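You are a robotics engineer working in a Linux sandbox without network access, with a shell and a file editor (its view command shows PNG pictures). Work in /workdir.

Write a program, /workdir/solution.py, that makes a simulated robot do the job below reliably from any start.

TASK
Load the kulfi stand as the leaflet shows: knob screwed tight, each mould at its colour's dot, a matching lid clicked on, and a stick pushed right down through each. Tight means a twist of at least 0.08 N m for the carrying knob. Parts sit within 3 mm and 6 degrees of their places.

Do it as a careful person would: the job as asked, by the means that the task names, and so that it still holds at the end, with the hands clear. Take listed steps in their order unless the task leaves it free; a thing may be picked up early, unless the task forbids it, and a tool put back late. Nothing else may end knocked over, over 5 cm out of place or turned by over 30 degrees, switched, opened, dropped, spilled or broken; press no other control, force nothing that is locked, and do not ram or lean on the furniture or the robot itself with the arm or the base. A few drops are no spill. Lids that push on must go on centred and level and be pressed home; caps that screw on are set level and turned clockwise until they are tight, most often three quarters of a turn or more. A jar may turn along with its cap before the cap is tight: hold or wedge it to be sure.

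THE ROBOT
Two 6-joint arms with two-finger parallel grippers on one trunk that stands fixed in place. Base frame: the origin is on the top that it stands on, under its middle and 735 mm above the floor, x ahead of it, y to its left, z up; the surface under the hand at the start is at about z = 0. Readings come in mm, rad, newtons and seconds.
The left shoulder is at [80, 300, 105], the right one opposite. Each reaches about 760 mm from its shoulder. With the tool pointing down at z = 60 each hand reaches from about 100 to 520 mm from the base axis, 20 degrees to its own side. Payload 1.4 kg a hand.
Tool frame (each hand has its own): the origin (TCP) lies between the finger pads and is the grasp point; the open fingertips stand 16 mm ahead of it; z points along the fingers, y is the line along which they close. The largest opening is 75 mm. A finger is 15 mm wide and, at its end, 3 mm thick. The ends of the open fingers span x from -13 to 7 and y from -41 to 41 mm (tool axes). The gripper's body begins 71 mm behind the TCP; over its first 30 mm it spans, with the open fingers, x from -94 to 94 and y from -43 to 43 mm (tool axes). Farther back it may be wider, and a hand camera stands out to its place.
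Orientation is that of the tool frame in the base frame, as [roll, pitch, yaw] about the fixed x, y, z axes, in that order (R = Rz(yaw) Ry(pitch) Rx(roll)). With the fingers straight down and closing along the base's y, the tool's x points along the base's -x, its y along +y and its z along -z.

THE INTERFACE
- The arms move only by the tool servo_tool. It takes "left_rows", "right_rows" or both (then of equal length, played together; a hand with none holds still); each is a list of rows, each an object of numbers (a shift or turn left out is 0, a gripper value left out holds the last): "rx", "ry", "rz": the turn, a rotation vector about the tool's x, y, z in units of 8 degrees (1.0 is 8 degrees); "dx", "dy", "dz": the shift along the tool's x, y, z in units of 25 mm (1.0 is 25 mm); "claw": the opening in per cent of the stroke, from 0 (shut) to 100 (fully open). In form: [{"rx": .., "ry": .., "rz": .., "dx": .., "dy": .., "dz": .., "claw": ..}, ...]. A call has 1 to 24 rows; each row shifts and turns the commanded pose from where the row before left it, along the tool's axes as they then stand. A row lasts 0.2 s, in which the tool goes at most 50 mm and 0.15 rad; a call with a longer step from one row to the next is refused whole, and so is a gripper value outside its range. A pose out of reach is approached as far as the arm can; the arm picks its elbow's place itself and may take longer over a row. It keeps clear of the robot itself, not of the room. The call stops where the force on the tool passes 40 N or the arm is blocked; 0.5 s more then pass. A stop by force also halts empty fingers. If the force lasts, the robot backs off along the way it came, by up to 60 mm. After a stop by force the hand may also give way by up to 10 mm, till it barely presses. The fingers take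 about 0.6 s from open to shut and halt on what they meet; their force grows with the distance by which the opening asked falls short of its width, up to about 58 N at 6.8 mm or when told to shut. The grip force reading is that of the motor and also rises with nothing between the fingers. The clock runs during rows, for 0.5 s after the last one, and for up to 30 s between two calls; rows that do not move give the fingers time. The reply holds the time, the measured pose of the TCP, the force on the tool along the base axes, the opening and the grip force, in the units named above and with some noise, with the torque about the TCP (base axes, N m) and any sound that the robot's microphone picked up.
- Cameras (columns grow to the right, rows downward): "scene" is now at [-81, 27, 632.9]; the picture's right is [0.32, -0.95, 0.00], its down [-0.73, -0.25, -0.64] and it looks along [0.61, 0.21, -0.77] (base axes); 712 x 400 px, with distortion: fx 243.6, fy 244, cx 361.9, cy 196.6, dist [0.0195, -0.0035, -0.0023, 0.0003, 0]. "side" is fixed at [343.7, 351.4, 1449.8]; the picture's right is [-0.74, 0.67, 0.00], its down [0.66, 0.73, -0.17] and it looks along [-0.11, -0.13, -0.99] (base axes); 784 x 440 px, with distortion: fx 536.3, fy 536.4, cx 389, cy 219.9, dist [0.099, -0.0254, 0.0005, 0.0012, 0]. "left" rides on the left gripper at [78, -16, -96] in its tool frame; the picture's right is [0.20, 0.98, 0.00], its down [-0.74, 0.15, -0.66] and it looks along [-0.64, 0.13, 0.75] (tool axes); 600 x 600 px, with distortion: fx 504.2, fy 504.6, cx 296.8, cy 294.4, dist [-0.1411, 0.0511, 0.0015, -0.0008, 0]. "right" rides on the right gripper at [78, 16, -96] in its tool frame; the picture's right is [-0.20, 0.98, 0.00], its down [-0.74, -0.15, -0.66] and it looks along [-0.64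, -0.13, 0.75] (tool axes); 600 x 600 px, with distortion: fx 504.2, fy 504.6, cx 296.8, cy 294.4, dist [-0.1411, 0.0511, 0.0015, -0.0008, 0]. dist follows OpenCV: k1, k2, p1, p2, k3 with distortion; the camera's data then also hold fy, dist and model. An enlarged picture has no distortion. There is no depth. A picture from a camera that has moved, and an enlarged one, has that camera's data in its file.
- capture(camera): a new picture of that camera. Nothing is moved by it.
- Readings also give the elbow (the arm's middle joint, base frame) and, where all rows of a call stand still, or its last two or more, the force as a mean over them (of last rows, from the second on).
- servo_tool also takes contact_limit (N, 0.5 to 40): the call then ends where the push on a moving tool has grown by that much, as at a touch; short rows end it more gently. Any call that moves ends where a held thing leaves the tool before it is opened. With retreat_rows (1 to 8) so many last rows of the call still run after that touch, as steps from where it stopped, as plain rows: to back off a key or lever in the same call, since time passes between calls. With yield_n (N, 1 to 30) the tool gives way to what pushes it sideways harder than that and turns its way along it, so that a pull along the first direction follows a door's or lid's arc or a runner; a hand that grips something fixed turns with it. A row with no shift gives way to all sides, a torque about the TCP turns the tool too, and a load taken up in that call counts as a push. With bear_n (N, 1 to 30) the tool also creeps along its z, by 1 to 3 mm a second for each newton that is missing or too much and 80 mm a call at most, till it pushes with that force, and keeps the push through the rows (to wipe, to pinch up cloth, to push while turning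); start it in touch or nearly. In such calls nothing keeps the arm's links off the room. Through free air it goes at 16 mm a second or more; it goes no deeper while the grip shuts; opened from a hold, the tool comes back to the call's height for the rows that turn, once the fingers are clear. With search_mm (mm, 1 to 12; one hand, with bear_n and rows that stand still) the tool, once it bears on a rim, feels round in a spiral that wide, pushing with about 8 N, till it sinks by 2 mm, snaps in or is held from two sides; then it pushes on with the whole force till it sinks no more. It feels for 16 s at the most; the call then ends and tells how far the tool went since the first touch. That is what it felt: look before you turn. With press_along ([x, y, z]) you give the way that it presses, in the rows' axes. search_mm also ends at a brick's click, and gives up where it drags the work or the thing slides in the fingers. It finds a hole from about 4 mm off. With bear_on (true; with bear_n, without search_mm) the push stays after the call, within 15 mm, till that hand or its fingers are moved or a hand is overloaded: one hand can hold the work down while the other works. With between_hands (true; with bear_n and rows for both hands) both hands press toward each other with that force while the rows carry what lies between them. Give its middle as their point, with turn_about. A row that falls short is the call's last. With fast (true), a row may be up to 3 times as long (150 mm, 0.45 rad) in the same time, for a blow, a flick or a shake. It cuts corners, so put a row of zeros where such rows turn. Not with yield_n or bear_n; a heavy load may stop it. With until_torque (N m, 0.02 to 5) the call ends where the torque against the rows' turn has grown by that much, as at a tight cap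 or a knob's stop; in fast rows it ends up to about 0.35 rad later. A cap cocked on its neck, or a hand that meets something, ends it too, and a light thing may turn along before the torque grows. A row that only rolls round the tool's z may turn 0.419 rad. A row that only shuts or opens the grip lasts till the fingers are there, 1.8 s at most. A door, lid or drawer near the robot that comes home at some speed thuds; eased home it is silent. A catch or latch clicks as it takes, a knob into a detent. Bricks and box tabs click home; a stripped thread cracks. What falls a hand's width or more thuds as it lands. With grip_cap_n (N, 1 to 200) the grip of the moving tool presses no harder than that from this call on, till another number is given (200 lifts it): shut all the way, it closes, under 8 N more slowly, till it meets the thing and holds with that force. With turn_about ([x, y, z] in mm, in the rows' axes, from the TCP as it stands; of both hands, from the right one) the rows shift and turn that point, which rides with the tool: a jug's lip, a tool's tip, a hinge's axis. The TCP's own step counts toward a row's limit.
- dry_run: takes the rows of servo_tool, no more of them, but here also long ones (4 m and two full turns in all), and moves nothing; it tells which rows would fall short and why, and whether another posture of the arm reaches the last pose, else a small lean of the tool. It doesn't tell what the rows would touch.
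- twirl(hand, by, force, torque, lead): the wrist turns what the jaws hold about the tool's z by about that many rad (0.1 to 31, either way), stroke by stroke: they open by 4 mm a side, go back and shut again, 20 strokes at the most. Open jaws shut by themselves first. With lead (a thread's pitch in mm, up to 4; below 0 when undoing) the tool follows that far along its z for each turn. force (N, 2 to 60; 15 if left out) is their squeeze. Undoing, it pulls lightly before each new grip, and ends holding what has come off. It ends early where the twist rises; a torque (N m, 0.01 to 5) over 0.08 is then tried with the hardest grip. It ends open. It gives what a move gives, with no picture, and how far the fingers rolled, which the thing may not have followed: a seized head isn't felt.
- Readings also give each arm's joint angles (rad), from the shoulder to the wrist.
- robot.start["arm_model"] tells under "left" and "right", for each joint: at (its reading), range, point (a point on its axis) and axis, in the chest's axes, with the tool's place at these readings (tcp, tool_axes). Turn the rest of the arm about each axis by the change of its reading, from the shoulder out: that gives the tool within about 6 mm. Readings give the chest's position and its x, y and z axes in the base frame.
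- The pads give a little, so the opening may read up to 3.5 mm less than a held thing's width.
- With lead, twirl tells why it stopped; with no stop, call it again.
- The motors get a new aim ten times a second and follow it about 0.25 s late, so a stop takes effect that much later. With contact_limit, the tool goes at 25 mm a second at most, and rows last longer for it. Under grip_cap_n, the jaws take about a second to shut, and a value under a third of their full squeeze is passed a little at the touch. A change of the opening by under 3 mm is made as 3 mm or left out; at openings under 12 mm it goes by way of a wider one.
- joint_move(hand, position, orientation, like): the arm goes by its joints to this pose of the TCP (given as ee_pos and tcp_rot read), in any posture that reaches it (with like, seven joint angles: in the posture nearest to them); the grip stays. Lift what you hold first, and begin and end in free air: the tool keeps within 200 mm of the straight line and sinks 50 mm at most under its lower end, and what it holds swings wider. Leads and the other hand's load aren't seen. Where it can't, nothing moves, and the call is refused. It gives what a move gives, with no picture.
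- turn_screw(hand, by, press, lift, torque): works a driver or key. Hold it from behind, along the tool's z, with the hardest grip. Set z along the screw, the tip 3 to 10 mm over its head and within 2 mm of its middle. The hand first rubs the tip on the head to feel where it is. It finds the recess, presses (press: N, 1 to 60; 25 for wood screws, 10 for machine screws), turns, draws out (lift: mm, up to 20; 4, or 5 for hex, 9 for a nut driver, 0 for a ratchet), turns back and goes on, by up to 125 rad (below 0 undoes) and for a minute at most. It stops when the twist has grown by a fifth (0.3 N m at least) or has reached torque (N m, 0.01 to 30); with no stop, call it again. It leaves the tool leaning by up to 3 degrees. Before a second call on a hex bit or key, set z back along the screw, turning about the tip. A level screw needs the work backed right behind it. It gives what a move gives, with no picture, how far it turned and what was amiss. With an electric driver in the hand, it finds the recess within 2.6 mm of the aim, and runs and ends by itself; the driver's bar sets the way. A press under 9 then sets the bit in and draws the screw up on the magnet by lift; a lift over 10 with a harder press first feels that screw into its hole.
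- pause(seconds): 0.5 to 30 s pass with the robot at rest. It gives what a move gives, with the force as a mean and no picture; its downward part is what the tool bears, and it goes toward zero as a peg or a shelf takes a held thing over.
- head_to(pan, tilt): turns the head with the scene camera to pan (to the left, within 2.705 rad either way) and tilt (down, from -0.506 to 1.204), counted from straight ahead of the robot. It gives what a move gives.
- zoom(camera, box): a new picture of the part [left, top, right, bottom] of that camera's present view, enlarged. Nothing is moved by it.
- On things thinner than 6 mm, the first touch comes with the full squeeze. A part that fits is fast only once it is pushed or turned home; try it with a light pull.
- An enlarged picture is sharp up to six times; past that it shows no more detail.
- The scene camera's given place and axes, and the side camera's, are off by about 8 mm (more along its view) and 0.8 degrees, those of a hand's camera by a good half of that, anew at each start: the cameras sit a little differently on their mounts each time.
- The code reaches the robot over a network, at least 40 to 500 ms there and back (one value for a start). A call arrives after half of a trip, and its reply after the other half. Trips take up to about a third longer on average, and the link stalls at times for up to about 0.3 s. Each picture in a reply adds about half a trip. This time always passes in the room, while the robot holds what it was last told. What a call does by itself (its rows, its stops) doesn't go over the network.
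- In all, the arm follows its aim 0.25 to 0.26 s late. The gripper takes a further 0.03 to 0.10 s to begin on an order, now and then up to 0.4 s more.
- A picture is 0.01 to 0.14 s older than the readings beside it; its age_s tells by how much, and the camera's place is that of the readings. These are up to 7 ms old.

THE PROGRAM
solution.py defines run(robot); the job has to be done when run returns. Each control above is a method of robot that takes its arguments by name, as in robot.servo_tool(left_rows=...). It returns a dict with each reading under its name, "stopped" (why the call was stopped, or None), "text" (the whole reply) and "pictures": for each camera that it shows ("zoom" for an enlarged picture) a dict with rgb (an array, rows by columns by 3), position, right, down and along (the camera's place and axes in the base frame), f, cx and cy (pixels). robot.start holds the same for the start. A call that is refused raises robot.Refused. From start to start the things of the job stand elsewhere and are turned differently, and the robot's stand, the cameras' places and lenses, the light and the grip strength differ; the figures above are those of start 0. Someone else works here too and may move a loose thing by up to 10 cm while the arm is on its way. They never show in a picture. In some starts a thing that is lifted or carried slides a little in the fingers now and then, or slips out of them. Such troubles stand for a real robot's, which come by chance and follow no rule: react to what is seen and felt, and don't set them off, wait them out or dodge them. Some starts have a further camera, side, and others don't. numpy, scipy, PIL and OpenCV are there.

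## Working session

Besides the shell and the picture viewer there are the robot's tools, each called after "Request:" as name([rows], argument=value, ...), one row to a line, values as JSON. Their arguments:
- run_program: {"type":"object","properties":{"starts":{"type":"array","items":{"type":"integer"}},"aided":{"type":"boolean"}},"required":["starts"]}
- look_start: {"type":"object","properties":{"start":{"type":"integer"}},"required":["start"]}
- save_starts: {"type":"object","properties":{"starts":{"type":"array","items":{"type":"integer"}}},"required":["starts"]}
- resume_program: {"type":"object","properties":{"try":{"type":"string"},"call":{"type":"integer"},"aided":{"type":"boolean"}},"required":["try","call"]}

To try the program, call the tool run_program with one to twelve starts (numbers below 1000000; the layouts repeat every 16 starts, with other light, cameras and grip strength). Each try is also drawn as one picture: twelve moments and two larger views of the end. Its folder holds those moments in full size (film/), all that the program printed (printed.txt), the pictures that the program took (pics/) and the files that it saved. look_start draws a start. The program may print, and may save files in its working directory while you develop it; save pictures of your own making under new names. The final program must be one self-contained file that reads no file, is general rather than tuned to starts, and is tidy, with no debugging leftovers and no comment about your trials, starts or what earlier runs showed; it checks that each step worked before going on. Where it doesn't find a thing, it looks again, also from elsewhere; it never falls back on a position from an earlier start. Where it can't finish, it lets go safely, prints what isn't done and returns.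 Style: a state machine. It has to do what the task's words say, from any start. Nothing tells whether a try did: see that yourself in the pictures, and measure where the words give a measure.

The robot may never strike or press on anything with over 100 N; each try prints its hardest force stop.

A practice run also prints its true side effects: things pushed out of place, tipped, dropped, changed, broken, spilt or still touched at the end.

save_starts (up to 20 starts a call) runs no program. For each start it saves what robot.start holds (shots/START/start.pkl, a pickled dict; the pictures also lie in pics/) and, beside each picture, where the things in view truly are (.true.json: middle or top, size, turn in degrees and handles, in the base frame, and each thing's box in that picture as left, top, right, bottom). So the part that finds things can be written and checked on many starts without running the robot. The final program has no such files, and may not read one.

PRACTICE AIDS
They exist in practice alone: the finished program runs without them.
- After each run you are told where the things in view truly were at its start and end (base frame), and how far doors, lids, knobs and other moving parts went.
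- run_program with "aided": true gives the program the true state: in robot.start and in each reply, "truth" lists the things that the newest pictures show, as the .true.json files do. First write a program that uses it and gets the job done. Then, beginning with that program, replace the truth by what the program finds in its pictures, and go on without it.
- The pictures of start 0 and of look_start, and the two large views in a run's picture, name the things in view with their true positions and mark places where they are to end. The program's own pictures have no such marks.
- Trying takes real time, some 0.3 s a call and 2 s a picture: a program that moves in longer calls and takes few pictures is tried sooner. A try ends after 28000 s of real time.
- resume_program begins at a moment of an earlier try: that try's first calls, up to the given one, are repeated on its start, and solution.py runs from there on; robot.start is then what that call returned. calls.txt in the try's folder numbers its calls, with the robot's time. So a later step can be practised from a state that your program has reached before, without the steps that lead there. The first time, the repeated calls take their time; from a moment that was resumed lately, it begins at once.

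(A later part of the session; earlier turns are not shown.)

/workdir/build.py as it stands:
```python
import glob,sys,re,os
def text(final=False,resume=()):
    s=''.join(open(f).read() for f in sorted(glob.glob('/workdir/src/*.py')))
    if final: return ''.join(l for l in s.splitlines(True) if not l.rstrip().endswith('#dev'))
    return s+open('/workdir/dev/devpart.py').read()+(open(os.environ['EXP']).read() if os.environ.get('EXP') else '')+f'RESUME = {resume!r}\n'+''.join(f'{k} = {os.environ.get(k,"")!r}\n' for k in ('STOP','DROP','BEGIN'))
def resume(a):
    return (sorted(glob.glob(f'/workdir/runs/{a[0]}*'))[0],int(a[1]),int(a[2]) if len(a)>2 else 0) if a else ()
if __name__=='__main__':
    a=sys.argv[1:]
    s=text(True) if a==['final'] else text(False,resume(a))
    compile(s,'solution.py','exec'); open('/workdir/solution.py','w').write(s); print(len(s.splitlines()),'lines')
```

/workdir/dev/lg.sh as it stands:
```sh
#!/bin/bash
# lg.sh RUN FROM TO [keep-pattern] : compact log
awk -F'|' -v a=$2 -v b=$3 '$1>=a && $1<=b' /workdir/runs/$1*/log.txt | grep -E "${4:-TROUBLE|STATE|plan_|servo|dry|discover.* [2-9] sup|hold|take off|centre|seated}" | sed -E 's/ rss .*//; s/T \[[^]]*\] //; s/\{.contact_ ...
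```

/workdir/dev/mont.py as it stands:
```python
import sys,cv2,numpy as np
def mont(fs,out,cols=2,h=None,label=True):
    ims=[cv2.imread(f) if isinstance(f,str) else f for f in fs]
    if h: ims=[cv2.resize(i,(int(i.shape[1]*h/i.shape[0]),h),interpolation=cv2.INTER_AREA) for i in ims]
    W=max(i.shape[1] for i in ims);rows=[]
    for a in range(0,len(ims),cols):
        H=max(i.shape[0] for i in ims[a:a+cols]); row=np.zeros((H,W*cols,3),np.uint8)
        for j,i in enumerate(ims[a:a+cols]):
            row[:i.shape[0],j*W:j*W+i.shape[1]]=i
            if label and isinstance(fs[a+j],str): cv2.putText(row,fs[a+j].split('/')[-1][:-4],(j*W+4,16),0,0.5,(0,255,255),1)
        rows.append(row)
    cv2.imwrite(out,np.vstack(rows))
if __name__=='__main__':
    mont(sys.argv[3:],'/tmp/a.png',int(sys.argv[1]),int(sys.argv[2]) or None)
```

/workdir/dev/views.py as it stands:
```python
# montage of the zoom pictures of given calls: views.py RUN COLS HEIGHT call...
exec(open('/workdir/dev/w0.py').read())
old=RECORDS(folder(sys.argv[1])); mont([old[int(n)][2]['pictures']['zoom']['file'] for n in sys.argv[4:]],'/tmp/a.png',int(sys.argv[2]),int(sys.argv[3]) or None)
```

```bash
cd /workdir && cat src/g_look.py
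```

```text
# ---------------------------------------------------------------- finding things

COUNTS = {KNOB: 1, MOULD: 6, LID: 6, STICK: 6}


def resting_ways(shape, usual):
    """(axes, height of the middle) for the ways in which a part stands, or else may lean or lie."""
    if usual:
        levels = (0, BOARD) if shape is LID else (BOARD,) if shape is STICK else (BOARD, 0)
        return [(np.eye(3), level + shape.height / 2) for level in levels]
    tilt, height, count = {LID: (25, 19, 8), MOULD: (83.5, 22, 24), KNOB: (72, 17, 16), STICK: (90, HOLDER + 3.5, 48)}[shape]
    ways = [(tilt, height, count)] + [(5, BOARD + STICK.height / 2, 8)] * (shape is STICK)
    return [(turn(heading(angle) * tilt * DEG), height)
            for tilt, height, count in ways for angle in np.arange(count) * 2 * np.pi / count]


def directions(count):
    """Unit vectors that are spread evenly all round."""
    z = np.linspace(1, -1, 2 * count + 1)[1::2, None]
    return heading(np.arange(count) * np.pi * (3 - 5 ** 0.5)) * np.sqrt(1 - z ** 2) + UP * z


class Eyes:
    """Finds, measures and keeps track of the stand and the parts."""

    def __init__(self, robot, room, arms):
        self.robot, self.room, self.arms = robot, room, arms
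        self.head = Head(robot)
        self.calibration = Calibration(room, [*arms, self.head])

    def stand_in(self, view, centre, radius):
        """The stand as the view shows it, turned to match what is known of it."""
        pose = find_stand(view, centre, radius)
        if pose and self.room.stand and pose.frame[:, 0] @ self.room.stand.frame[:, 0] < 0:
            pose.frame = pose.frame @ turn(UP * np.pi)
        SHOW(view, [(STAND, pose)], 'stand')  #dev
        return pose

    def register(self, arm, point, size=170):
        """Measure the stand with all that is fitted in it from where the hand is now; returns the view.

        The joints have some play, so only what one picture shows is exactly placed against each other.
        The parts have some play in the stand too, so each is then fitted by itself.
        """
        room, view = self.room, arm.look(point, size)
        things = [(STAND, STAND, room.stand)] + [(part, part.shape, part.pose) for part in room.parts if part.done]
        lines = {thing: visible_outline(view, shape, pose, room.cover(thing)) for thing, shape, pose in things}
        pieces = {thing: Lines([line], line[0].mean(0)) for thing, line in lines.items() if len(line[0]) > 20}
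        sizes = np.array([len(piece.points) for piece in pieces.values()])
        best = 0.0, None, None
        for yaw in (0, -4, 4, -8, 8, -12, -16, -20, -25):
            if best[0] < (0.55 if abs(yaw) < 5 else 0.45):
                rotation = turn(UP * yaw * DEG)
                guess = Pose(room.stand.origin - rotation @ room.stand.origin, rotation)
                whole = best_fit(view, Lines(lines.values(), point), guess, (2.5, 1.5, 0.05 * DEG, 0.4 * DEG), enough=0.6)
                moves = {thing: best_fit(view, piece, whole, (1, 0.4, (0.05 if thing is STAND else 0.3) * DEG, 0.1 * DEG), enough=0.6)
                         for thing, piece in pieces.items()}
                support = sizes @ [move.support for move in moves.values()] / (sizes.sum() + 20)
                best = max(best, (support, whole, moves), key=lambda found: found[0])
        support, whole, moves = best
        DEV['reg'] = support, whole and whole.support  #dev
        if support < 0.33:
            raise Trouble("the stand is not as it was")
        SHOW(view, [(Lines(lines.values(), point), whole)], f'register {support:.2f} yaw {whole.frame[1, 0] / DEG:.2f}', None, upright((0, 0, 0)))  #dev
        moves = {thing: move for thing, move in moves.items() if move.support > min(0.5, support)}
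        rest = [move.world(pieces[thing].points) - whole.world(pieces[thing].points) for thing, move in moves.items()]
        room.shift_stand(replace(whole, origin=whole.origin + np.vstack(rest).mean(0)), moves)
        return view

    def relocate(self):
        """Look from the head whether the stand has been moved."""
        room = self.room
        view = self.head.look(room.stand.origin, 420)
        pose = self.stand_in(view, room.stand.origin, 130)
        if pose and (gap(pose.origin, room.stand.origin) > 6 or angle_between(pose.frame, room.stand.frame) > 5 * DEG):
            rotation = turn(UP * np.arctan2(*(pose.frame @ room.stand.frame.T)[1::-1, 0]))
            room.shift_stand(Pose((pose.origin - rotation @ room.stand.origin) * [1, 1, 0], rotation))

    def audit(self, views):
        """Measure the topmost part at each place of the stand, and look for the next one in its seat."""
        room = self.room
        for ring in range(POST + 1):
            shapes = (KNOB,) if ring == POST else (MOULD, LID, STICK)
            stack = [part for shape in shapes if (part := room.in_ring(shape, ring))]
            if stack:
                self.reassess(views, stack[-1])
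            for shape in shapes[len(stack):][:1]:
                if all(part.done for part in stack) and self.missing(shape) > 0:
                    colour = STAND.COLOURS[ring] if shape.colour == "any" else shape.colour
                    self.look_in_seat(views, Part(shape, colour, room.seat(shape, ring), ring))

    def look_in_seat(self, views, part):
        """Admit a part that has fallen into its place, or part of the way."""
        seat = part.pose
        for rise in range(0, 30 if part.shape is not STICK else 90, 4):
            part.pose = seat.raised(rise)
            found = [pose for view in views if (pose := self.witness(view, part))]
            if len(found) > 1 and (part.shape is not STICK or any(self.shows_end(view, found[0]) for view in views)):
                part.pose = max(found, key=lambda pose: pose.support)
                return self.admit(part)

    def reassess(self, views, part):
        """Measure a part in the stand; it is lost if the views should show it and don't."""
        spread = (2, 1.5, 1 * DEG) if part.done else (4, 5, 4 * DEG)
        views = [view for view in views if self.in_sight(view, part, 0.6)]
        found = [pose for view in views if (pose := self.measure(view, part, 5, spread))]
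        if found:
            fits = [Part(part.shape, part.colour, aligned(pose, part.pose.frame), part.ring) for pose in found]
            best = max(fits, key=lambda fit: (self.room.sits(fit, 1), fit.pose.support))
            LOG('audit', str(part), len(found), self.room.offset(best))  #dev
            if not (part.done and self.room.sits(best, 2)):
                part.pose, part.done = best.pose, False
            if self.room.offset(part)[0] > 9:
                part.ring, part.home = None, False
        elif len(views) > 1 and not part.done:
            part.lose()

    def cover(self, shape, pose, *ignore):
        """What hides a part; one that stands as high as the boards may be in a holder."""
        racked = shape in (MOULD, STICK) and abs(pose.origin[2] - BOARD) < 6 and lean(pose.axis) < 10 * DEG
        return self.room.cover(*ignore, below=HOLDER if racked else -np.inf)

    def measure(self, view, part, radius, spread, sinks=(0,)):
        """The part's pose if the view shows it within radius of its place, or lower by one of sinks."""
        guess = part.pose
        hidden = self.cover(part.shape, guess, part)
        places = np.vstack([grid_around(guess.origin - UP * sink, radius, 2.0) for sink in sinks])
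        scores = scan(view, view.mask(part.shape.colour), part.shape, guess.frame, places, hidden)

        def fitted(start):
            """A merit and a pose; a stick keeps its place along its length unless one of its ends shows."""
            found = best_fit(view, part.shape, start, spread, hidden)
            if part.shape is STICK and not self.shows_end(view, found, part):
                return found.support - 0.15, replace(found, origin=found.at((guess.origin - found.origin) @ found.axis))
            return found.support, found

        (merit, pose), lead = fitted(guess), places[scores.argmax()]
        if scores.max() > 0.1 and merit < 0.93 and np.linalg.norm(lead - pose.origin) > 2:
            pose = max((merit, pose), fitted(Pose(lead, guess.frame)), key=lambda pair: pair[0])[1]
        colour = self.colour(view, part.shape, pose)
        faint = any(arm.load is part for arm in self.arms) or part.shape is STICK and fallen(pose)
        enough = 0.4 if faint else 0.5
        good = pose.support > enough if colour == part.colour else pose.support > 0.75 and colour is None
        SHOW(view, [(part.shape, pose)], f'{part} {good}', hidden, guess)  #dev
        return pose if good else None

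    def in_sight(self, view, part, share=0.85):
        points = part.pose.world(part.shape.hull)
        points = points[part.pose.local(points)[:, 2] > part.shape.height - 30]
        return (view.shows(points) & ~self.room.cover(part)(points, view.eye)).mean() > share

    def review(self, view, shapes, radius):
        """Measure the loose parts that the view should show, and return those that it does."""
        seen = []
        for part in self.room.parts:
            if part.shape in shapes and part.ring is None and not part.lost and self.in_sight(view, part):
                pose = self.measure(view, part, radius, self.resting(part, 10))
                part.lost = pose is None
                if pose:
                    part.pose = pose
                    seen.append(part)
        return seen

    @staticmethod
    def resting(part, level):
        """How far a resting part may be from where it is thought to be, for a fit."""
        if part.shape is STICK:
            return level, 1.5, 1.5 * DEG
        return level, level, (1.5 if lean(part.pose.axis) < 7 * DEG else 4) * DEG

    @staticmethod
    def colour(view, shape, pose):
        skin = pose.world(shape.skin)
        skin = skin[view.shows(skin)]
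        names = FLAVOURS if shape.colour == "any" else [shape.colour]
        shares = {name: view.paint(name, skin).sum() / max(len(skin), 1) for name in names}
        best = max(shares, key=shares.get)
        return best if shares[best] > 0.3 else None

    def shows_end(self, view, pose, *ignore):
        """Whether a stick ends where it should; the edges of other wooden things run on."""
        points, tangents = visible_outline(view, STICK, pose, self.cover(STICK, pose, *ignore))
        edges = view.nearest_edges(view.project(points), view.normals(points, tangents), np.ones(len(points)))[1]
        heights = pose.local(points)[:, 2]
        return any(end.sum() > 5 and edges[end].mean() > 0.7 for end in (heights < 2.4, heights > STICK.height - 2.4))

    def missing(self, shape):
        return COUNTS[shape] - sum(not part.lost for part in self.room.all(shape))

    def overview(self):
        """Pictures of the whole table from the head."""
        return [self.head.look(np.array([270.0, y, 40]), 360) for y in (-330, -110, 110, 340)]

    def explained(self, view, shape):
        """The pixels that known parts of this shape's sort of colour take up."""
        mask = np.zeros(view.rgb.shape[:2], np.float32)
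        for part in self.room.parts:
            hull = part.pose.world(part.shape.hull)
            if not part.lost and part.shape.colour == shape.colour and view.covers(hull).any():
                cv2.fillConvexPoly(mask, cv2.convexHull(view.project(hull).clip(-2000, 2000).astype(np.int32)), 1)
        return mask

    def unexplained(self, view, shape, colour, near=None):
        """The pixels that have this colour in full, and that no known part accounts for.

        Given a point that it is near, wood counts only where it is as thin as a stick.
        """
        mask = view.mask(f"full {colour}" if shape.colour == "any" else colour)
        if shape is STICK and near is not None:
            width = int(15 * view.focal / max(view.depth(near), 80)) + 1
            mask = cv2.morphologyEx(mask, cv2.MORPH_TOPHAT, np.ones((width, width))) * (1 - view.mask("full orange"))
        return mask * (1 - self.explained(view, shape))

    def resting_leads(self, views, shape, usual):
        """The likeliest poses of unknown parts that rest on a level top, each with the view that shows it best."""
        cells = np.stack(np.meshgrid(np.arange(40, 500, 2.5), np.arange(-520, 620, 2.5), [0.0]), -1).reshape(-1, 3)
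        cells, leads = cells[self.room.fence(cells) > -5], []
        if shape is STICK and not usual:
            cells = cells[self.room.distance(cells + 20 * UP, [STAND, *self.room.parts]) < 0]
        masks = [self.unexplained(view, shape, shape.colour) for view in views]
        steep = [np.flatnonzero(view.covers(cells + 25 * UP, -60) & (unit(view.eye - cells)[:, 2] > 0.5)) for view in views]
        for frame, height in resting_ways(shape, usual) if len(cells) else ():
            origin = UP * height - frame @ shape.middle
            places, hidden = cells + origin, self.cover(shape, Pose(origin, frame))
            scores = np.zeros((len(views), len(places)))
            for score, view, mask, shown in zip(scores, views, masks, steep):
                if len(shown):
                    score[shown] = scan(view, mask, shape, frame, places[shown], hidden)
            total = np.sort(scores, 0)[-3:].clip(0).sum(0) * (scores.max(0) > 0.26)
            for _ in range(16 if usual else 5):
                best = total.argmax()
                if total[best] > 0:
                    leads.append((total[best], Pose(places[best], frame), views[scores[:, best].argmax()]))
                    total[np.linalg.norm(places - places[best], axis=1) < 9 + shape.radius / 2] = 0
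        for _, guess, view in sorted(leads, key=lambda lead: -lead[0])[:40]:
            spread = (2, 1.5, 1.5 * DEG) if shape is STICK and not fallen(guess) else (8, 6, (2 if usual else 12) * DEG)
            if not self.taken(view, shape, guess):
                pose = best_fit(view, shape, guess, spread, self.cover(shape, guess))
                if pose.support > 0.5:
                    yield pose, view, spread

    def stray_leads(self, views, shape, colour, centre):
        """Poses at any lean and height near the centre, where a part would fill unexplained colour in the views."""
        cells = np.vstack([grid_around(centre * [1, 1, 0] + UP * z, 130, 4.0) for z in range(4, 170, 4)])
        solid, maps, votes = self.room.distance(cells, beyond=2.0) < 1, [], []
        views = [view for view in views if view.covers(cells[::50]).mean() > 0.2]
        for view in views:
            sign = self.unexplained(view, shape, colour, centre) + view.mask(colour) - 1
            maps.append((sign, view.depth_map(cells, solid, 4.0)))
            blur = view.focal / view.depth(centre) * shape.radius / 3
            votes.append(view.read(cv2.GaussianBlur(sign + sign.clip(0), (0, 0), blur), maps[-1][1], cells))
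        total = np.sum(votes, 0) * (np.sum(np.array(votes) > 0.3, 0) > 1) * (self.room.fence(cells) > 0)
        cells, leads = cells[np.argsort(-total)[:min(400, (total > 0).sum())]], []
        points = (shape.hull - shape.middle)[::len(shape.hull) // 23] * 0.9

        def filling(middles, frame):
            score, spots = 0, middles[..., None, :] + points @ frame.T
            for view, (sign, depths) in zip(views, maps):
                facing = abs(unit(view.eye - centre) @ frame[:, 2])
                area = np.pi * shape.radius * facing + 2 * shape.height * np.sqrt(1 - facing ** 2)
                score += area * view.read(sign, depths, spots).mean(-1)
            return score * (spots[..., 2].min(-1) > -4)

        for axis in directions(800 if shape is STICK else 160) if len(cells) else ():
            if axis[2] > 0 or shape is not STICK:
                frame = swing(UP, axis)
                scores = filling(cells, frame)
                leads.append((scores.max(), Pose(cells[scores.argmax()] - frame @ shape.middle, frame)))
        spread, hidden = (8, 8, 15 * DEG), self.room.cover()
        guesses = [guess for score, guess in sorted(leads, key=lambda lead: -lead[0])[:8] if score > 0]
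        for shift in (-8, -4, 4, 8) * (shape is STICK):
            guesses += [Pose(guess.at(shift), guess.frame) for guess in guesses[:2]]
        if shape is not STICK:
            guesses += [flipped(shape, guess) for guess in guesses[:4]]
        poses = [fit(views, shape, guess, spread, hidden, (5, 4, 3, 2.5, 1.8, 1.2, 0.8, 0.6)) for guess in guesses]
        poses.sort(key=lambda pose: -filling(pose.world(shape.middle), pose.frame) * (pose.support + (shape is STICK)))
        for pose in poses[:4]:
            if pose.support > 0.25:
                yield pose, max(views, key=lambda view: len(visible_outline(view, shape, pose, hidden)[0])), spread

    def witness(self, view, part):
        """The part's pose as the view shows it, if enough of it is in view and near its place."""
        shape, pose = part.shape, part.pose
        shown = visible_outline(view, shape, pose, self.cover(shape, pose))[0]
        if len(shown) < 0.45 * len(shape.outline(pose.local(view.eye))[0]):
            return None
        found = self.measure(view, part, 5, (2, 1.5, 1 * DEG))
        if not found or np.linalg.norm(found.world(shape.middle) - pose.world(shape.middle)) > 8:
            return None
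        if shape is STICK:
            core = view.project(found.at(np.c_[10:111:10]))
            if fallen(found) and sample(self.unexplained(view, shape, "wood", found.origin), core).mean() > 0.55:
                return found
            return found if found.support > 0.72 and sample(self.explained(view, shape), core[4:]).mean() < 0.55 else None
        return found if found.support > 0.62 else None

    def discover(self, shape, leads, views, needed=2):
        """Add the leads that are borne out from enough places; returns where others may lie."""
        hints = []
        while self.missing(shape) > 0 and (lead := next(leads, None)):
            pose, view, spread = lead
            part = Part(shape, self.colour(view, shape, pose), pose)
            if not part.colour or self.taken(view, shape, pose):
                continue
            witnesses = {other: found for other in views if (found := self.witness(other, part))}
            count = len({tuple(np.round(other.eye / 20)) for other in witnesses})
            if shape is STICK and not (fallen(pose) and count > 2 or any(self.shows_end(*w) for w in witnesses.items())):
                continue
            SHOW(view, [(shape, pose)], f'discover {part} {count}', self.cover(shape, pose))  #dev
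            if count >= needed:
                part.pose = fit(witnesses, shape, pose, spread, self.cover(shape, pose), (2.5, 1.8, 1.2, 0.8, 0.6))
                self.admit(part)
            elif count and all(gap(hint, pose.world(shape.middle)) > 25 for hint in hints):
                hints.append(pose.world(shape.middle))
        return hints

    def census(self, views, others=(), centre=None):
        """Add the missing parts that the views show, however they rest; returns places worth a look."""
        everything, hints = [*views, *others], []
        for stage in ("usual", "stray", "unusual"):
            for shape in COUNTS:
                if stage != "stray":
                    sources = [self.resting_leads(views, shape, stage == "usual")]
                else:
                    sources = [self.stray_leads(everything, shape, colour, centre)
                               for colour in self.lacking(shape) if centre is not None]
                hints += [(shape, hint) for leads in sources for hint in self.discover(shape, leads, everything)]
        return [place for shape, place in hints if self.missing(shape) > 0] + self.glimpses(views)

    def lacking(self, shape):
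        """The colours in which a part of this shape is missing."""
        colours = FLAVOURS if shape.colour == "any" else [shape.colour]
        found = [part.colour for part in self.room.all(shape) if not part.lost]
        return [colour for colour in colours if found.count(colour) < COUNTS[shape] / len(colours)]

    def glimpses(self, views):
        """Places where the views show some of the colour of a missing lid or mould."""
        cells, room = self.room.cells() + 20 * UP, self.room
        if self.missing(LID) <= 0 and self.missing(MOULD) <= 0:
            return []
        seen = sum(cv2.erode(sample(self.unexplained(view, LID, "any"), view.project(cells)), np.ones((4, 4)))
                   * (unit(view.eye - cells)[..., 2] > 0.5) for view in views)
        seen *= (room.fence(cells) > 15) & (room.distance(cells, room.holders) > 12)
        count, _, stats, centres = cv2.connectedComponentsWithStats((seen > 0.5).astype(np.uint8))
        largest = sorted(range(1, count), key=lambda i: -stats[i, cv2.CC_STAT_AREA])[:3]
        return [cells[int(centres[i, 1]), int(centres[i, 0])] for i in largest]

    def complete(self):
        return all(self.missing(shape) <= 0 for shape in COUNTS)

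    def taken(self, view, shape, pose):
        """Whether known parts fill this place, or cover it in the view."""
        core = np.array([pose.at(shape.height * share) for share in (0.35, 0.5, 0.75)])
        if self.room.distance(core, self.room.holders).min() < min(shape.radius - 4, 3):
            return True
        return self.room.cover()(pose.world(shape.skin), view.eye).mean() > 0.5

    def admit(self, found):
        """Take a newly found part for a lost one of its kind, or add it."""
        alike = [part for part in self.room.all(found.shape) if part.colour == found.colour]
        lost = [part for part in alike if part.lost]
        if lost:
            part = min(lost, key=lambda part: gap(part.pose.origin, found.pose.origin))
            part.pose, part.ring, part.lost, part.done = found.pose, found.ring, False, False
        elif len(alike) < (2 if found.colour in FLAVOURS else COUNTS[found.shape]):
            self.room.parts.append(found)

    def vantage(self, arm, point, azimuth, tilt=15 * DEG, height=175.0):
        """Bring the hand camera to a new place where it sees the point well, from about this direction.

        The fingers stay above any part that is not found yet; only the right hand comes near the sticks.
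        """
        turns, tilts, rolls, rays, heights = (a.ravel() for a in np.meshgrid(
            np.arange(-120, 121, 15) * DEG, np.arange(-10, 46, 5) * DEG, np.array([0, 14]) * DEG,
            np.array([16, 21, 27, 34]) * DEG, height + np.array([-70, -35, 0, 20, 45])))
        outward = np.cross(unit((point - arm.chain.base) * [1, 1, 0]), UP)
        frames = turn(np.outer(rolls, outward)) @ tool_frame(azimuth + turns, tilts)
        lens, aside = frames @ arm.mount.origin, np.full(len(rays), -arm.mount.origin[1] / 200)
        sights = np.einsum("nij,nj->ni", frames, np.column_stack([-np.sin(rays), aside, np.cos(rays)]))
        tcp = point - lens + sights * ((heights + lens[:, 2] - point[2]) / sights[:, 2])[:, None]
        q, slack = arm.postures(tcp, frames)
        cost = (np.abs(turns) + 2 * (np.abs(tilts - tilt) + rolls + np.abs(rays - 21 * DEG))) / DEG
        cost += np.abs(heights - height) / 2
        cost += 90 * (np.linalg.norm(tcp + lens - Pose(*arm.pose).world(arm.mount.origin), axis=1) < 30)
        unseen = [shape.height for shape in COUNTS if self.missing(shape) > 0 and (shape is not STICK or arm.hand == "right")]
        able = np.flatnonzero((slack > 0.06) & (heights > BOARD + max(unseen, default=0) + 35) & (sights[:, 2] < -0.3))
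        able = able[np.argsort(cost[able])][:800]
        able = able[arm.clearance(q[able], arm.STROKE) > 18] if len(able) else able
        if not len(able):
            return False
        blind = arm.sight(tcp[able], frames[able], point + 25 * UP, [STAND]) < 3
        arm.travel(q[able[np.argmin(cost[able] + 60 * blind)]], None if arm.load else arm.STROKE)
        return True
```

```bash
cd /workdir && dev/lg.sh 028_start60 255 312 "" 210 | head -90; sed -n '258,300p' runs/028_start60/calls.txt | cut -c1-200
```

```text
255|479 servo r 11 c22 [170.2, 37.7, 135.3] F [-0.5, -2.0, -4.5] o 39.7 28.0 
256|479 hold [-0.36 0.93 0.09] [-19.31 0.51 -53.94]
256|479 STATE insert
257|482 servo r 8 [270.5, -39.1, 170.2] F [0.8, 2.4, 0.4] o 39.7 27.7 
258|484 servo r 7 [337.1, -151.8, 159.7] F [-3.2, -2.2, -4.6] o 39.7 28.5 
259|484 hold [-0.1 0.25 -0.07] [-19.47 0.38 -53.88]
260|485 servo r 3 [336.4, -151.0, 153.4] F [-1.2, -2.1, -2.2] o 39.7 28.0 
261|485 hold [ 0.07 -0.09 -0.06] [-19.46 0.44 -53.89]
261|485 centre 0 [-4.16 12.67 47.93] 0.49
262|487 servo r 3 [343.5, -162.2, 151.3] F [-3.7, -0.8, -3.5] o 39.7 28.5 
263|487 hold [-0.11 -0.08 0.13] [-19.22 0.47 -53.97]
263|487 centre 0 [-0.55 0.64 45.96] 0.23
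264|489 servo r 1 [345.5, -161.4, 153.1] F [-2.6, 0.2, -2.2] o 39.7 28.0 
265|489 hold [ 0.03 -0.1 -0.02] [-19.31 0.47 -53.94]
265|489 centre 0 [ 1.6 1.11 47.92] 0.33
266|490 servo r 1 [345.6, -162.8, 153.1] F [-1.0, -1.0, -1.3] o 39.7 27.9 
267|490 hold [-0.11 -0.13 0.13] [-19.27 0.45 -53.96]
267|490 centre 0 [ 1.18 0.2 47.68] 0.3
268|492 servo r 1 [345.6, -162.8, 153.2] F [1.5, 1.7, -0.3] o 39.7 27.7 
269|492 hold [-0.05 -0.1 0.04] [-19.26 0.44 -53.96]
269|492 centre 0 [ 1.05 0.42 47.77] 0.3
270|494 servo r 4 c22 [344.8, -163.7, 148.0] F [1.2, 0.8, 3.4] o 39.7 27.7 
271|494 hold [-0.05 -0.08 0.06] [-19.79 0.6 -53.76]
271|494 centre 1 [-0.37 -0.08 42.88] 0.26
272|495 servo r 4 c0.5 [344.9, -163.6, 148.2] F [-0.8, 0.2, -0.5] o 39.7 28.0 stopped in row 2 (right hand): the force on the tool changed by as muc stopped in row 2 (right hand): the force on the tool changed 
273|497 servo r 3 c22 [344.2, -162.7, 148.0] F [0.9, 0.5, 4.9] o 39.7 28.0 
274|497 hold [-0.34 -0.07 0.35] [-20.36 0.83 -53.55]
274|497 centre 2 [-0.58 -0.27 42.72] 0.39
275|498 servo r 4 c0.5 [344.7, -162.8, 148.4] F [-0.7, 0.1, 0.0] o 39.7 27.7 stopped in row 2 (right hand): the force on the tool changed by as muc stopped in row 2 (right hand): the force on the tool changed b
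276|499 servo r 1 [342.7, -163.1, 152.4] F [-7.2, -3.8, -7.3] o 39.7 27.6 
277|499 hold [-0.41 -0.11 0.36] [-20.89 0.93 -53.34]
277|499 centre 0 [-3.26 -0.64 47.35] 1.62
278|501 servo r 1 [344.4, -162.6, 153.2] F [1.7, 0.6, 0.5] o 39.5 27.6 
279|501 hold [-0.33 -0.09 0.26] [-20.95 0.98 -53.32]
279|501 centre 0 [-0.83 -0.42 47.5 ] 0.85
280|503 servo r 4 c22 [343.1, -163.5, 148.7] F [1.3, 1.8, 3.8] o 39.5 27.5 
281|503 hold [-0.42 -0.07 0.33] [-21.43 1.11 -53.13]
281|503 centre 1 [-0.77 -0.34 42.76] 0.22
282|504 servo r 4 c0.5 [343.2, -163.2, 148.9] F [0.5, 0.2, 0.9] o 39.5 27.4 stopped in row 2 (right hand): the force on the tool changed by as muc stopped in row 2 (right hand): the force on the tool changed by
283|506 servo r 3 c22 [343.1, -162.4, 148.6] F [2.4, -0.4, 5.0] o 39.5 27.3 
284|506 hold [-0.77 -0.07 0.78] [-21.76 1.15 -52.99]
284|506 centre 2 [-0.25 -0.13 42.46] 0.11
285|507 servo r 4 c0.5 [343.3, -162.8, 149.0] F [-0.8, -0.5, 1.4] o 39.5 27.4 stopped in row 2 (right hand): the force on the tool changed by as muc stopped in row 2 (right hand): the force on the tool changed 
286|508 servo r 1 [343.3, -163.2, 152.7] F [-2.0, -0.7, -2.8] o 39.5 27.9 
287|508 hold [-0.65 -0.03 0.55] [-22.26 1.36 -52.78]
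287|508 centre 0 [-1.98 -0.51 46.51] 1.02
288|509 servo r 1 [344.4, -162.5, 154.1] F [2.7, 2.3, 1.2] o 39.5 27.8 
289|509 hold [-0.53 -0.07 0.38] [-22.27 1.37 -52.77]
289|509 centre 0 [-0.26 0.88 47.5 ] 0.6
290|511 servo r 4 c22 [343.2, -161.9, 149.5] F [4.1, 1.6, 6.1] o 39.5 27.5 
291|511 hold [-0.7 -0.01 0.55] [-22.38 1.43 -52.72]
291|511 centre 1 [ 0.98 1.03 42.75] 0.8
292|513 servo r 4 c0.5 [344.1, -162.7, 149.5] F [-1.6, -0.1, -2.0] o 39.5 27.7 stopped in row 2 (right hand): the force on the tool changed by as muc stopped in row 2 (right hand): the force on the tool changed
293|514 servo r 3 c22 [343.5, -161.8, 149.4] F [1.8, 0.8, 5.4] o 39.5 27.5 
294|514 hold [-0.83 -0.02 0.7 ] [-22.8 1.55 -52.54]
294|514 centre 2 [ 1.08 1.07 42.59] 0.48
295|516 servo r 4 c0.5 [341.3, -162.8, 149.9] F [-2.3, -0.2, -1.0] o 39.5 27.6 stopped in row 2 (right hand): the force on the tool changed by as muc stopped in row 2 (right hand): the force on the tool changed
296|517 servo r 1 [343.0, -163.5, 153.4] F [-5.8, -2.4, -6.7] o 39.5 27.5 
297|517 hold [-0.69 -0.02 0.48] [-23.22 1.65 -52.35]
297|517 centre 0 [-2.63 0.36 46.96] 0.96
298|518 servo r 1 [343.4, -162.9, 154.7] F [6.0, 3.2, 3.2] o 39.5 27.6 
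298|518 TROUBLE the pink mould did not go in
298|518 STATE recover
300|523 servo r 9 c22 [342.7, -162.7, 195.3] F [-6.1, -4.7, -7.9] o 39.5 27.7 
301|523 hold [-0.53 0.22 -0.19] [-23.49 1.66 -52.23]
302|526 servo r 12 [289.1, -385.3, 240.3] F [-0.4, 1.4, -4.1] o 39.5 27.4 
303|528 servo r 5 [246.4, -426.1, 212.0] F [1.4, -0.1, 2.1] o 39.5 27.6 
304|528 STATE check
305|530 servo r 5 [266.7, -355.0, 228.9] F [2.5, -2.3, 4.5] o 39.5 27.4 
306|533 servo r 11 [215.1, -161.7, 223.1] F [3.3, 2.5, 3.6] o 39.5 27.2 
308|536 servo r 7 [220.8, -211.4, 222.5] F [0.9, 1.5, 0.8] o 39.5 27.3 
310|538 servo r 7 [251.5, -244.2, 220.3] F [2.5, -0.2, 2.3] o 39.5 27.3 
311|538 STATE choose
311|538 STATE fetch
311|538 STATE insert
312|540 servo r 5 [292.6, -225.5, 247.6] F [-1.4, -1.1, -3.1] o 39.5 27.7 
258 483.6 s servo_tool
259 483.8 s zoom
260 485.4 s servo_tool
261 485.5 s zoom
262 487.4 s servo_tool
263 487.5 s zoom
264 488.7 s servo_tool
265 488.9 s zoom
266 490.1 s servo_tool
267 490.3 s zoom
268 491.5 s servo_tool
269 491.7 s zoom
270 493.7 s servo_tool
271 493.8 s zoom
272 495.3 s servo_tool
273 496.6 s servo_tool
274 496.7 s zoom
275 498.2 s servo_tool
276 499.2 s servo_tool
277 499.4 s zoom
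278 500.6 s servo_tool
279 500.8 s zoom
280 502.7 s servo_tool
281 502.8 s zoom
282 504.3 s servo_tool
283 505.6 s servo_tool
284 505.7 s zoom
285 507.1 s servo_tool
286 508.0 s servo_tool
287 508.1 s zoom
288 509.4 s servo_tool
289 509.5 s zoom
290 511.4 s servo_tool
291 511.5 s zoom
292 512.9 s servo_tool
293 514.2 s servo_tool
294 514.3 s zoom
295 515.8 s servo_tool
296 516.7 s servo_tool
297 516.8 s zoom
298 518.0 s servo_tool
299 520.2 s pause
300 522.6 s servo_tool
```

```bash
cd /workdir && python3 dev/views.py 028_start60 3 420 269 271 274 294 297
```

```text
(no output)
```

View /tmp/a.png

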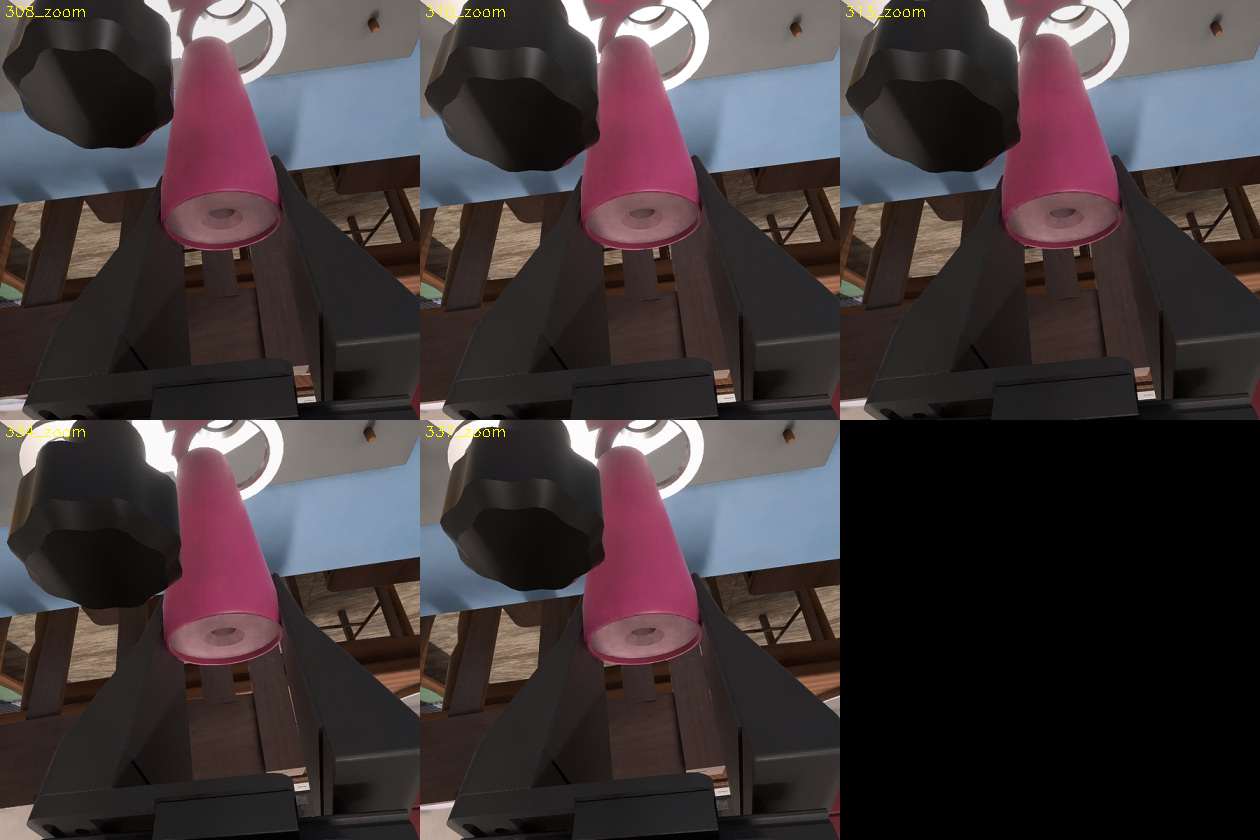

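```bash
cd /workdir && cat dev/x0.py | head -60; grep -n "register" runs/028_start60/log.txt | sed -n '1,400p' | awk -F'|' '$1>=257 && $1<=300' | cut -c1-220 | head -30; ls runs/028_start60 runs/028_start60/fits 2>/dev/null | head -20
```

```text
exec(open('/workdir/dev/w0.py').read())
def drilljob(run):
    n=[l.split('|')[0] for l in open(folder(run)+'/log.txt') if 'DRILL snap' in l][0]; return at(run,int(n))
def mkview(job,d):
    v=View(dict(rgb=cv2.imdecode(d['rgb'],1),f=d['f'],cx=d['c'][0],cy=d['c'][1]),d['eye'],d['frame'],np.ones(3))
    if d['hand']:
        arm=getattr(job,d['hand']); tool=Pose(*arm.chain.forward(d['state']+arm.errors[:6])); lens=arm.lens(arm.errors).origin
        v.hides=lambda p:behind_fingers(tool.local(p),lens,d['opening'])
    return v
def drill(run): return [(int(f[-6:-4]),pickle.load(open(f,'rb'))) for f in sorted(glob.glob(folder(run)+'/drill/*.pkl'))]
def tile(ims,cols,h,name='/tmp/a.png'):
    ims=[cv2.resize(i,(h*i.shape[1]//i.shape[0],h),interpolation=cv2.INTER_AREA) for i in ims]; w=max(i.shape[1] for i in ims)
    ims=[np.pad(i,((0,0),(0,w-i.shape[1]),(0,0))) for i in ims]; ims+=[ims[0]*0]*(-len(ims)%cols)
    cv2.imwrite(name,np.vstack([np.hstack(ims[i:i+cols]) for i in range(0,len(ims),cols)]))
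271:100|160 see register 0.80 yaw -0.05 sup 0.83 [ 0.43 -0.44 -0.73] lean 0.0 d [ 0.27 -0.7  -0.75]
277:102|162 see register 0.79 yaw 0.03 sup 0.82 [-0.18 -0.01  0.04] lean 0.0 d [-0.07  0.12  0.02]
283:104|163 see register 0.79 yaw 0.05 sup 0.82 [-0.49  0.02  0.25] lean 0.0 d [-0.3   0.28  0.22]
288:106|164 see register 0.79 yaw -0.03 sup 0.82 [-0.57 -0.06 -0.19] lean 0.01 d [-0.65 -0.2  -0.23]
293:108|166 see register 0.79 yaw 0.07 sup 0.82 [-0.03 -0.18  0.07] lean 0.0 d [0.22 0.15 0.05]
299:110|167 see register 0.79 yaw -0.02 sup 0.83 [ 0.05  0.52 -0.13] lean 0.01 d [ 0.01  0.43 -0.16]
2574:1098|1560 see register 0.72 yaw -0.03 sup 0.72 [ 0.1  -0.08 -0.24] lean 0.01 d [-0.   -0.2  -0.27]
2579:1100|1562 see register 0.71 yaw 0.02 sup 0.71 [-0.1  -0.24  0.17] lean 0.01 d [ 0.01 -0.15  0.15]
2584:1102|1564 see register 0.69 yaw -0.03 sup 0.69 [ 0.09  0.04 -0.01] lean 0.0 d [-0.01 -0.06 -0.03]
2598:1107|1571 see register 0.75 yaw 0.06 sup 0.75 [-0.22  0.19  0.33] lean 0.01 d [0.04 0.44 0.33]
2627:1121|1589 see register 0.76 yaw 0.07 sup 0.81 [ 0.44 -1.69 -0.02] lean 0.0 d [ 0.64 -1.27 -0.01]
2633:1123|1591 see register 0.76 yaw -0.06 sup 0.77 [0.26 0.27 0.28] lean 0.0 d [ 0.09 -0.08  0.29]
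2640:1125|1592 see register 0.75 yaw 0.02 sup 0.77 [ 0.12 -0.26 -0.07] lean 0.01 d [ 0.16 -0.15 -0.03]
2647:1127|1594 see register 0.75 yaw -0.05 sup 0.79 [ 0.37 -0.09  0.27] lean 0.0 d [ 0.22 -0.36  0.29]
2654:1129|1595 see register 0.77 yaw 0.01 sup 0.8 [ 0.18 -0.05 -0.09] lean 0.0 d [ 0.2   0.   -0.08]
2661:1131|1596 see register 0.73 yaw 0.00 sup 0.76 [-0.25  0.19  0.1 ] lean 0.0 d [-0.25  0.2   0.1 ]
2667:1133|1598 see register 0.73 yaw 0.01 sup 0.77 [-0.1   0.09 -0.11] lean 0.0 d [-0.06  0.17 -0.13]
2674:1135|1599 see register 0.73 yaw -0.00 sup 0.76 [0.1  0.16 0.04] lean 0.0 d [0.09 0.16 0.06]
2681:1137|1601 see register 0.73 yaw 0.09 sup 0.74 [-0.89 -0.42  0.35] lean 0.01 d [-0.63  0.13  0.36]
2708:1143|1611 see register 0.60 yaw -1.67 sup 0.54 [6.58 9.41 0.18] lean 0.01 d [ 1.8  -0.08  0.15]
2744:1161|1634 see register 0.82 yaw 0.31 sup 0.79 [-1.33  0.45  0.45] lean 0.02 d [-0.64  1.91  0.4 ]
2750:1163|1635 see register 0.80 yaw -0.02 sup 0.81 [ 0.07 -0.05 -0.19] lean 0.0 d [ 0.03 -0.13 -0.18]
2756:1165|1637 see register 0.80 yaw 0.00 sup 0.83 [-0.07  0.21  0.04] lean 0.01 d [-0.05  0.2   0.01]
2763:1167|1638 see register 0.78 yaw -0.04 sup 0.8 [0.57 0.28 0.25] lean 0.0 d [0.48 0.06 0.24]
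2773:1169|1640 see register 0.76 yaw -0.42 sup 0.75 [0.43 2.04 0.59] lean 0.01 d [-0.47  0.05  0.58]
2796:1175|1650 see register 0.69 yaw -0.12 sup 0.62 [0.38 1.27 0.23] lean 0.01 d [0.11 0.72 0.26]
2829:1191|1671 see register 0.76 yaw 0.85 sup 0.63 [-3.27 -6.45 -1.8 ] lean 0.02 d [-0.01 -1.6  -1.78]
2835:1193|1673 see register 0.72 yaw -0.20 sup 0.63 [0.73 0.33 0.12] lean 0.02 d [-0.04 -0.79  0.13]
2842:1195|1674 see register 0.70 yaw -0.14 sup 0.66 [ 0.65 -0.1   0.21] lean 0.01 d [ 0.11 -0.85  0.26]
2849:1197|1676 see register 0.69 yaw -0.04 sup 0.69 [0.21 0.78 0.09] lean 0.01 d [0.05 0.57 0.12]
runs/028_start60:
calls.txt
film
film.png
log.txt
pics
printed.txt
rec.pkl
sight.pkl
snaps
solution.py
```

```bash
cd /workdir && cat dev/w0.py; awk -F'|' '$1>=256 && $1<=272' runs/028_start60/log.txt | cut -c1-200; awk -F'|' '$1>=530 && $1<=560' runs/028_start60/log.txt | grep -v servo | cut -c1-200 | head -40
```

```text
# at(run, call): Job restored from a snapshot, with the current src; recview(job, run, call): a recorded view
import sys,os; sys.path[:0]=['/workdir','/workdir/dev']
import build; exec(compile(build.text(),'sol','exec'))
from mont import mont
os.makedirs('/tmp/w',exist_ok=True); os.chdir('/tmp/w')
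def LOG(*a): pass
def folder(run): return sorted(glob.glob(f'/workdir/runs/{run}*'))[0]
def at(run,call):
    D=LOAD(folder(run),call)
    class R: Refused=RuntimeError
    rb=R(); rb.start=D['start']; job=Job(rb); RESTORE(job,D); return job
_old={}
def recview(job,run,call):
    name,kw,r=_old.setdefault(run,None) and _old[run][call] or _old.__setitem__(run,RECORDS(folder(run))) or _old[run][call]
    p=dict(r['pictures']['zoom']); p['rgb']=cv2.imread(p['file'])[...,::-1].copy(); job.robot.zoom=lambda **k:dict(pictures=dict(zoom=p))
    cam={'scene':job.eyes.head,'left':job.left,'right':job.right}[kw['camera']]
    if kw['camera']!='scene': cam.opening=r.get(cam.hand+'_opening') or next(_old[run][n][2][cam.hand+'_opening'] for n in range(call,0,-1) if cam.hand+'_opening' in _old[run][n][2])
    return cam.look(np.array([200.,0,0]),100)
def overlay(view,items,hidden=None,text=None):
    im=view.rgb[...,::-1].copy()
    for shape,pose in items:
        for u in view.project(visible_outline(view,shape,pose,hidden)[0]): cv2.circle(im,(int(u[0]*16),int(u[1]*16)),16,(0,0,255) if shape.name not in('mould','lid') else (255,0,0),-1,cv2.LINE_AA,4)
    if text: cv2.putText(im,text,(4,20),0,0.7,(0,255,255),2)
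    return im
256|479 see pink mould True sup 0.75 [167.65  21.8   48.84] lean 0.27 d [-0.82 -0.55 -0.29]
256|479 hold [-0.36  0.93  0.09] [-19.31   0.51 -53.94]
256|479 STATE insert rss 321 peak 341 cpu 47
257|482    servo r 8  [270.5, -39.1, 170.2] F [0.8, 2.4, 0.4] T [0.0, 0.04, 0.02] o 39.7 27.7  
257|482      truth rose kulfi mould (273.0, -51.0, 126.0) 2 
258|484    servo r 7  [337.1, -151.8, 159.7] F [-3.2, -2.2, -4.6] T [0.11, -0.06, 0.08] o 39.7 28.5  
258|484      truth rose kulfi mould (335.0, -159.0, 118.0) 1 
259|484 see pink mould True sup 0.81 [ 325.78 -161.17   73.07] lean 0.67 d [-0.34 -0.64  0.05]
259|484 hold [-0.1   0.25 -0.07] [-19.47   0.38 -53.88]
259|484 settle [-0.09  1.41 -7.67] 0.56
260|485    servo r 3  [336.4, -151.0, 153.4] F [-1.2, -2.1, -2.2] T [0.01, 0.02, -0.04] o 39.7 28.0  
260|485      truth rose kulfi mould (335.0, -160.0, 112.0) 1 
260|485 settle [ 1.13  1.15 -1.49] 0.42
261|485 see register 0.49 yaw -11.98 sup 0.54 [46.83 52.53  1.14] lean 0.0 d [  6.06 -11.8    1.16]
261|485 see pink mould True sup 0.76 [ 324.57 -160.52   66.47] lean 0.49 d [-0.2   0.01 -0.35]
261|485 hold [ 0.07 -0.09 -0.06] [-19.46   0.44 -53.89]
261|485 centre 0 [-4.16 12.67 47.93] 0.49
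262|487    servo r 3  [343.5, -162.2, 151.3] F [-3.7, -0.8, -3.5] T [0.04, -0.04, 0.01] o 39.7 28.5  
262|487      truth rose kulfi mould (341.0, -169.0, 110.0) 0 
263|487 see register 0.57 yaw -0.06 sup 0.64 [ 0.85 -0.6   0.07] lean 0.01 d [ 0.65 -0.97  0.1 ]
263|487 see pink mould True sup 0.74 [ 332.05 -172.02   64.56] lean 0.23 d [ 0.73  0.39 -0.22]
263|487 hold [-0.11 -0.08  0.13] [-19.22   0.47 -53.97]
263|487 centre 0 [-0.55  0.64 45.96] 0.23
264|489    servo r 1  [345.5, -161.4, 153.1] F [-2.6, 0.2, -2.2] T [0.02, -0.02, -0.04] o 39.7 28.0  
264|489      truth rose kulfi mould (343.0, -169.0, 112.0) 0 
265|489 see register 0.62 yaw -0.08 sup 0.68 [0.03 0.64 0.04] lean 0.0 d [-0.21  0.2   0.07]
265|489 see pink mould True sup 0.75 [ 333.78 -170.78   66.6 ] lean 0.33 d [-0.15  0.63  0.19]
265|489 hold [ 0.03 -0.1  -0.02] [-19.31   0.47 -53.94]
265|489 centre 0 [ 1.6   1.11 47.92] 0.33
266|490    servo r 1  [345.6, -162.8, 153.1] F [-1.0, -1.0, -1.3] T [0.01, -0.07, -0.04] o 39.7 27.9  
266|490      truth rose kulfi mould (343.0, -170.0, 112.0) 0 
267|490 see register 0.62 yaw -0.08 sup 0.67 [0.11 0.35 0.07] lean 0.01 d [-0.15 -0.12  0.11]
267|490 see pink mould True sup 0.74 [ 333.47 -171.89   66.46] lean 0.3 d [ 0.05  0.48 -0.04]
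267|490 hold [-0.11 -0.13  0.13] [-19.27   0.45 -53.96]
267|490 centre 0 [ 1.18  0.2  47.68] 0.3
268|492    servo r 1  [345.6, -162.8, 153.2] F [1.5, 1.7, -0.3] T [-0.02, -0.03, -0.04] o 39.7 27.7  
269|492 see register 0.60 yaw -0.15 sup 0.68 [0.58 0.72 0.03] lean 0.01 d [ 0.11 -0.16  0.08]
269|492 see pink mould True sup 0.75 [ 333.39 -171.86   66.64] lean 0.3 d [-0.25  0.49  0.14]
269|492 hold [-0.05 -0.1   0.04] [-19.26   0.44 -53.96]
269|492 centre 0 [ 1.05  0.42 47.77] 0.3
270|494    servo r 4 {'contact_limit': 22} [344.8, -163.7, 148.0] F [1.2, 0.8, 3.4] T [-0.1, 0.15, -0.08] o 39.7 27.7  
270|494      truth rose kulfi mould (342.0, -171.0, 107.0) 0 
271|494 see register 0.57 yaw -0.01 sup 0.63 [ 0.19  0.04 -0.43] lean 0.0 d [ 0.16 -0.01 -0.42]
271|494 see pink mould True sup 0.74 [ 332.34 -172.73   61.31] lean 0.26 d [-0.51  0.36  0.07]
271|494 hold [-0.05 -0.08  0.06] [-19.79   0.6  -53.76]
271|494 centre 1 [-0.37 -0.08 42.88] 0.26
272|495    servo r 4 {'contact_limit': 0.5} [344.9, -163.6, 148.2] F [-0.8, 0.2, -0.5] T [-0.01, -0.03, -0.02] o 39.7 28.0 stopped in row 2 (right hand): the force on the tool changed by as muc stoppe
530|766 see register 0.51 yaw 0.20 sup 0.53 [ 1.74 -2.57 -1.13] lean 0.01 d [ 2.41 -1.62 -1.15]
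531|769      truth rose kulfi mould (231.0, -214.0, 180.0) 8 
532|769 see register 0.52 yaw -0.23 sup 0.54 [ 1.13  1.16 -0.05] lean 0.0 d [ 0.36  0.06 -0.06]
533|771      truth rose kulfi mould (257.0, -238.0, 179.0) 7 
534|771 see register 0.57 yaw 0.11 sup 0.6 [-1.65 -0.38 -0.33] lean 0.01 d [-1.28  0.15 -0.33]
534|771 see knob False sup 0.0 [ 270.65 -189.9   129.46] lean 0.05 d [0. 0. 0.]
534|771 see knob False sup 0.0 [ 270.65 -189.9   129.46] lean 0.05 d [0. 0. 0.]
534|771 see knob False sup 0.0 [ 270.65 -189.9   129.46] lean 0.05 d [ 0.  0. -0.]
534|771 STATE choose rss 328 peak 341 cpu 85
534|771 STATE fetch rss 328 peak 341 cpu 85
534|771 STATE insert rss 328 peak 341 cpu 85
535|774      truth rose kulfi mould (220.0, -221.0, 115.0) 0 
536|774 see pink mould True sup 0.73 [ 211.43 -222.32   70.19] lean 0.13 d [ 1.15 -0.38 -0.35]
536|774 hold [-0.6   0.36 -0.57] [-30.3    1.74 -48.6 ]
536|774 settle [ 0.19  1.06 -4.88] 0.15
537|774 see register 0.75 yaw 0.01 sup 0.74 [ 0.93 -0.1   0.86] lean 0.02 d [ 1.   -0.02  0.88]
537|774 see pink mould True sup 0.68 [ 211.64 -222.42   70.02] lean 0.15 d [ 0.25 -0.04 -0.17]
537|774 hold [-0.66 -0.06 -0.25] [-30.32   1.91 -48.58]
537|774 centre 0 [-1.52 -1.04 51.77] 0.15
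538|777      truth rose kulfi mould (221.0, -220.0, 112.0) 0 
539|777 see register 0.75 yaw -0.02 sup 0.78 [-0.28  0.39  0.28] lean 0.02 d [-0.34  0.33  0.28]
539|777 see pink mould True sup 0.67 [ 211.92 -221.3    67.31] lean 0.11 d [ 0.21  0.95 -0.01]
539|777 hold [-0.74 -0.09 -0.17] [-30.38   1.91 -48.54]
539|777 centre 0 [-0.66 -0.62 48.82] 0.11
540|778      truth rose kulfi mould (222.0, -219.0, 110.0) 0 
541|778 see register 0.76 yaw -0.00 sup 0.79 [-0.55 -0.08 -0.31] lean 0.02 d [-0.54 -0.06 -0.29]
541|778 see pink mould True sup 0.71 [ 213.13 -220.06   65.31] lean 0.12 d [-0.16  0.72 -0.51]
541|778 hold [-1.17 -0.21  0.35] [-30.69   1.84 -48.35]
541|778 centre 0 [ 1.47 -0.28 47.11] 0.12
542|780      truth rose kulfi mould (221.0, -218.0, 111.0) 1 
543|780 see register 0.74 yaw -0.02 sup 0.78 [0.69 0.04 0.42] lean 0.01 d [ 0.63 -0.03  0.41]
543|780 see pink mould True sup 0.73 [ 213.47 -219.13   66.15] lean 0.31 d [0.42 0.31 0.16]
543|780 hold [-1.15 -0.21  0.31] [-30.67   1.85 -48.36]
543|780 centre 0 [ 1.67  0.7  47.53] 0.31
544|781      truth rose kulfi mould (221.0, -219.0, 111.0) 1 
545|781 see register 0.74 yaw -0.13 sup 0.77 [ 0.73 -0.01 -0.31] lean 0.01 d [ 0.26 -0.47 -0.33]
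545|781 see pink mould True sup 0.73 [ 213.35 -220.37   65.61] lean 0.03 d [ 0.61  0.49 -0.32]
545|781 hold [-1.33 -0.21  0.56] [-30.79   1.86 -48.29]
545|781 centre 0 [ 0.97  0.19 47.31] 0.03
546|783      truth rose kulfi mould (218.0, -220.0, 101.0) 0 
```

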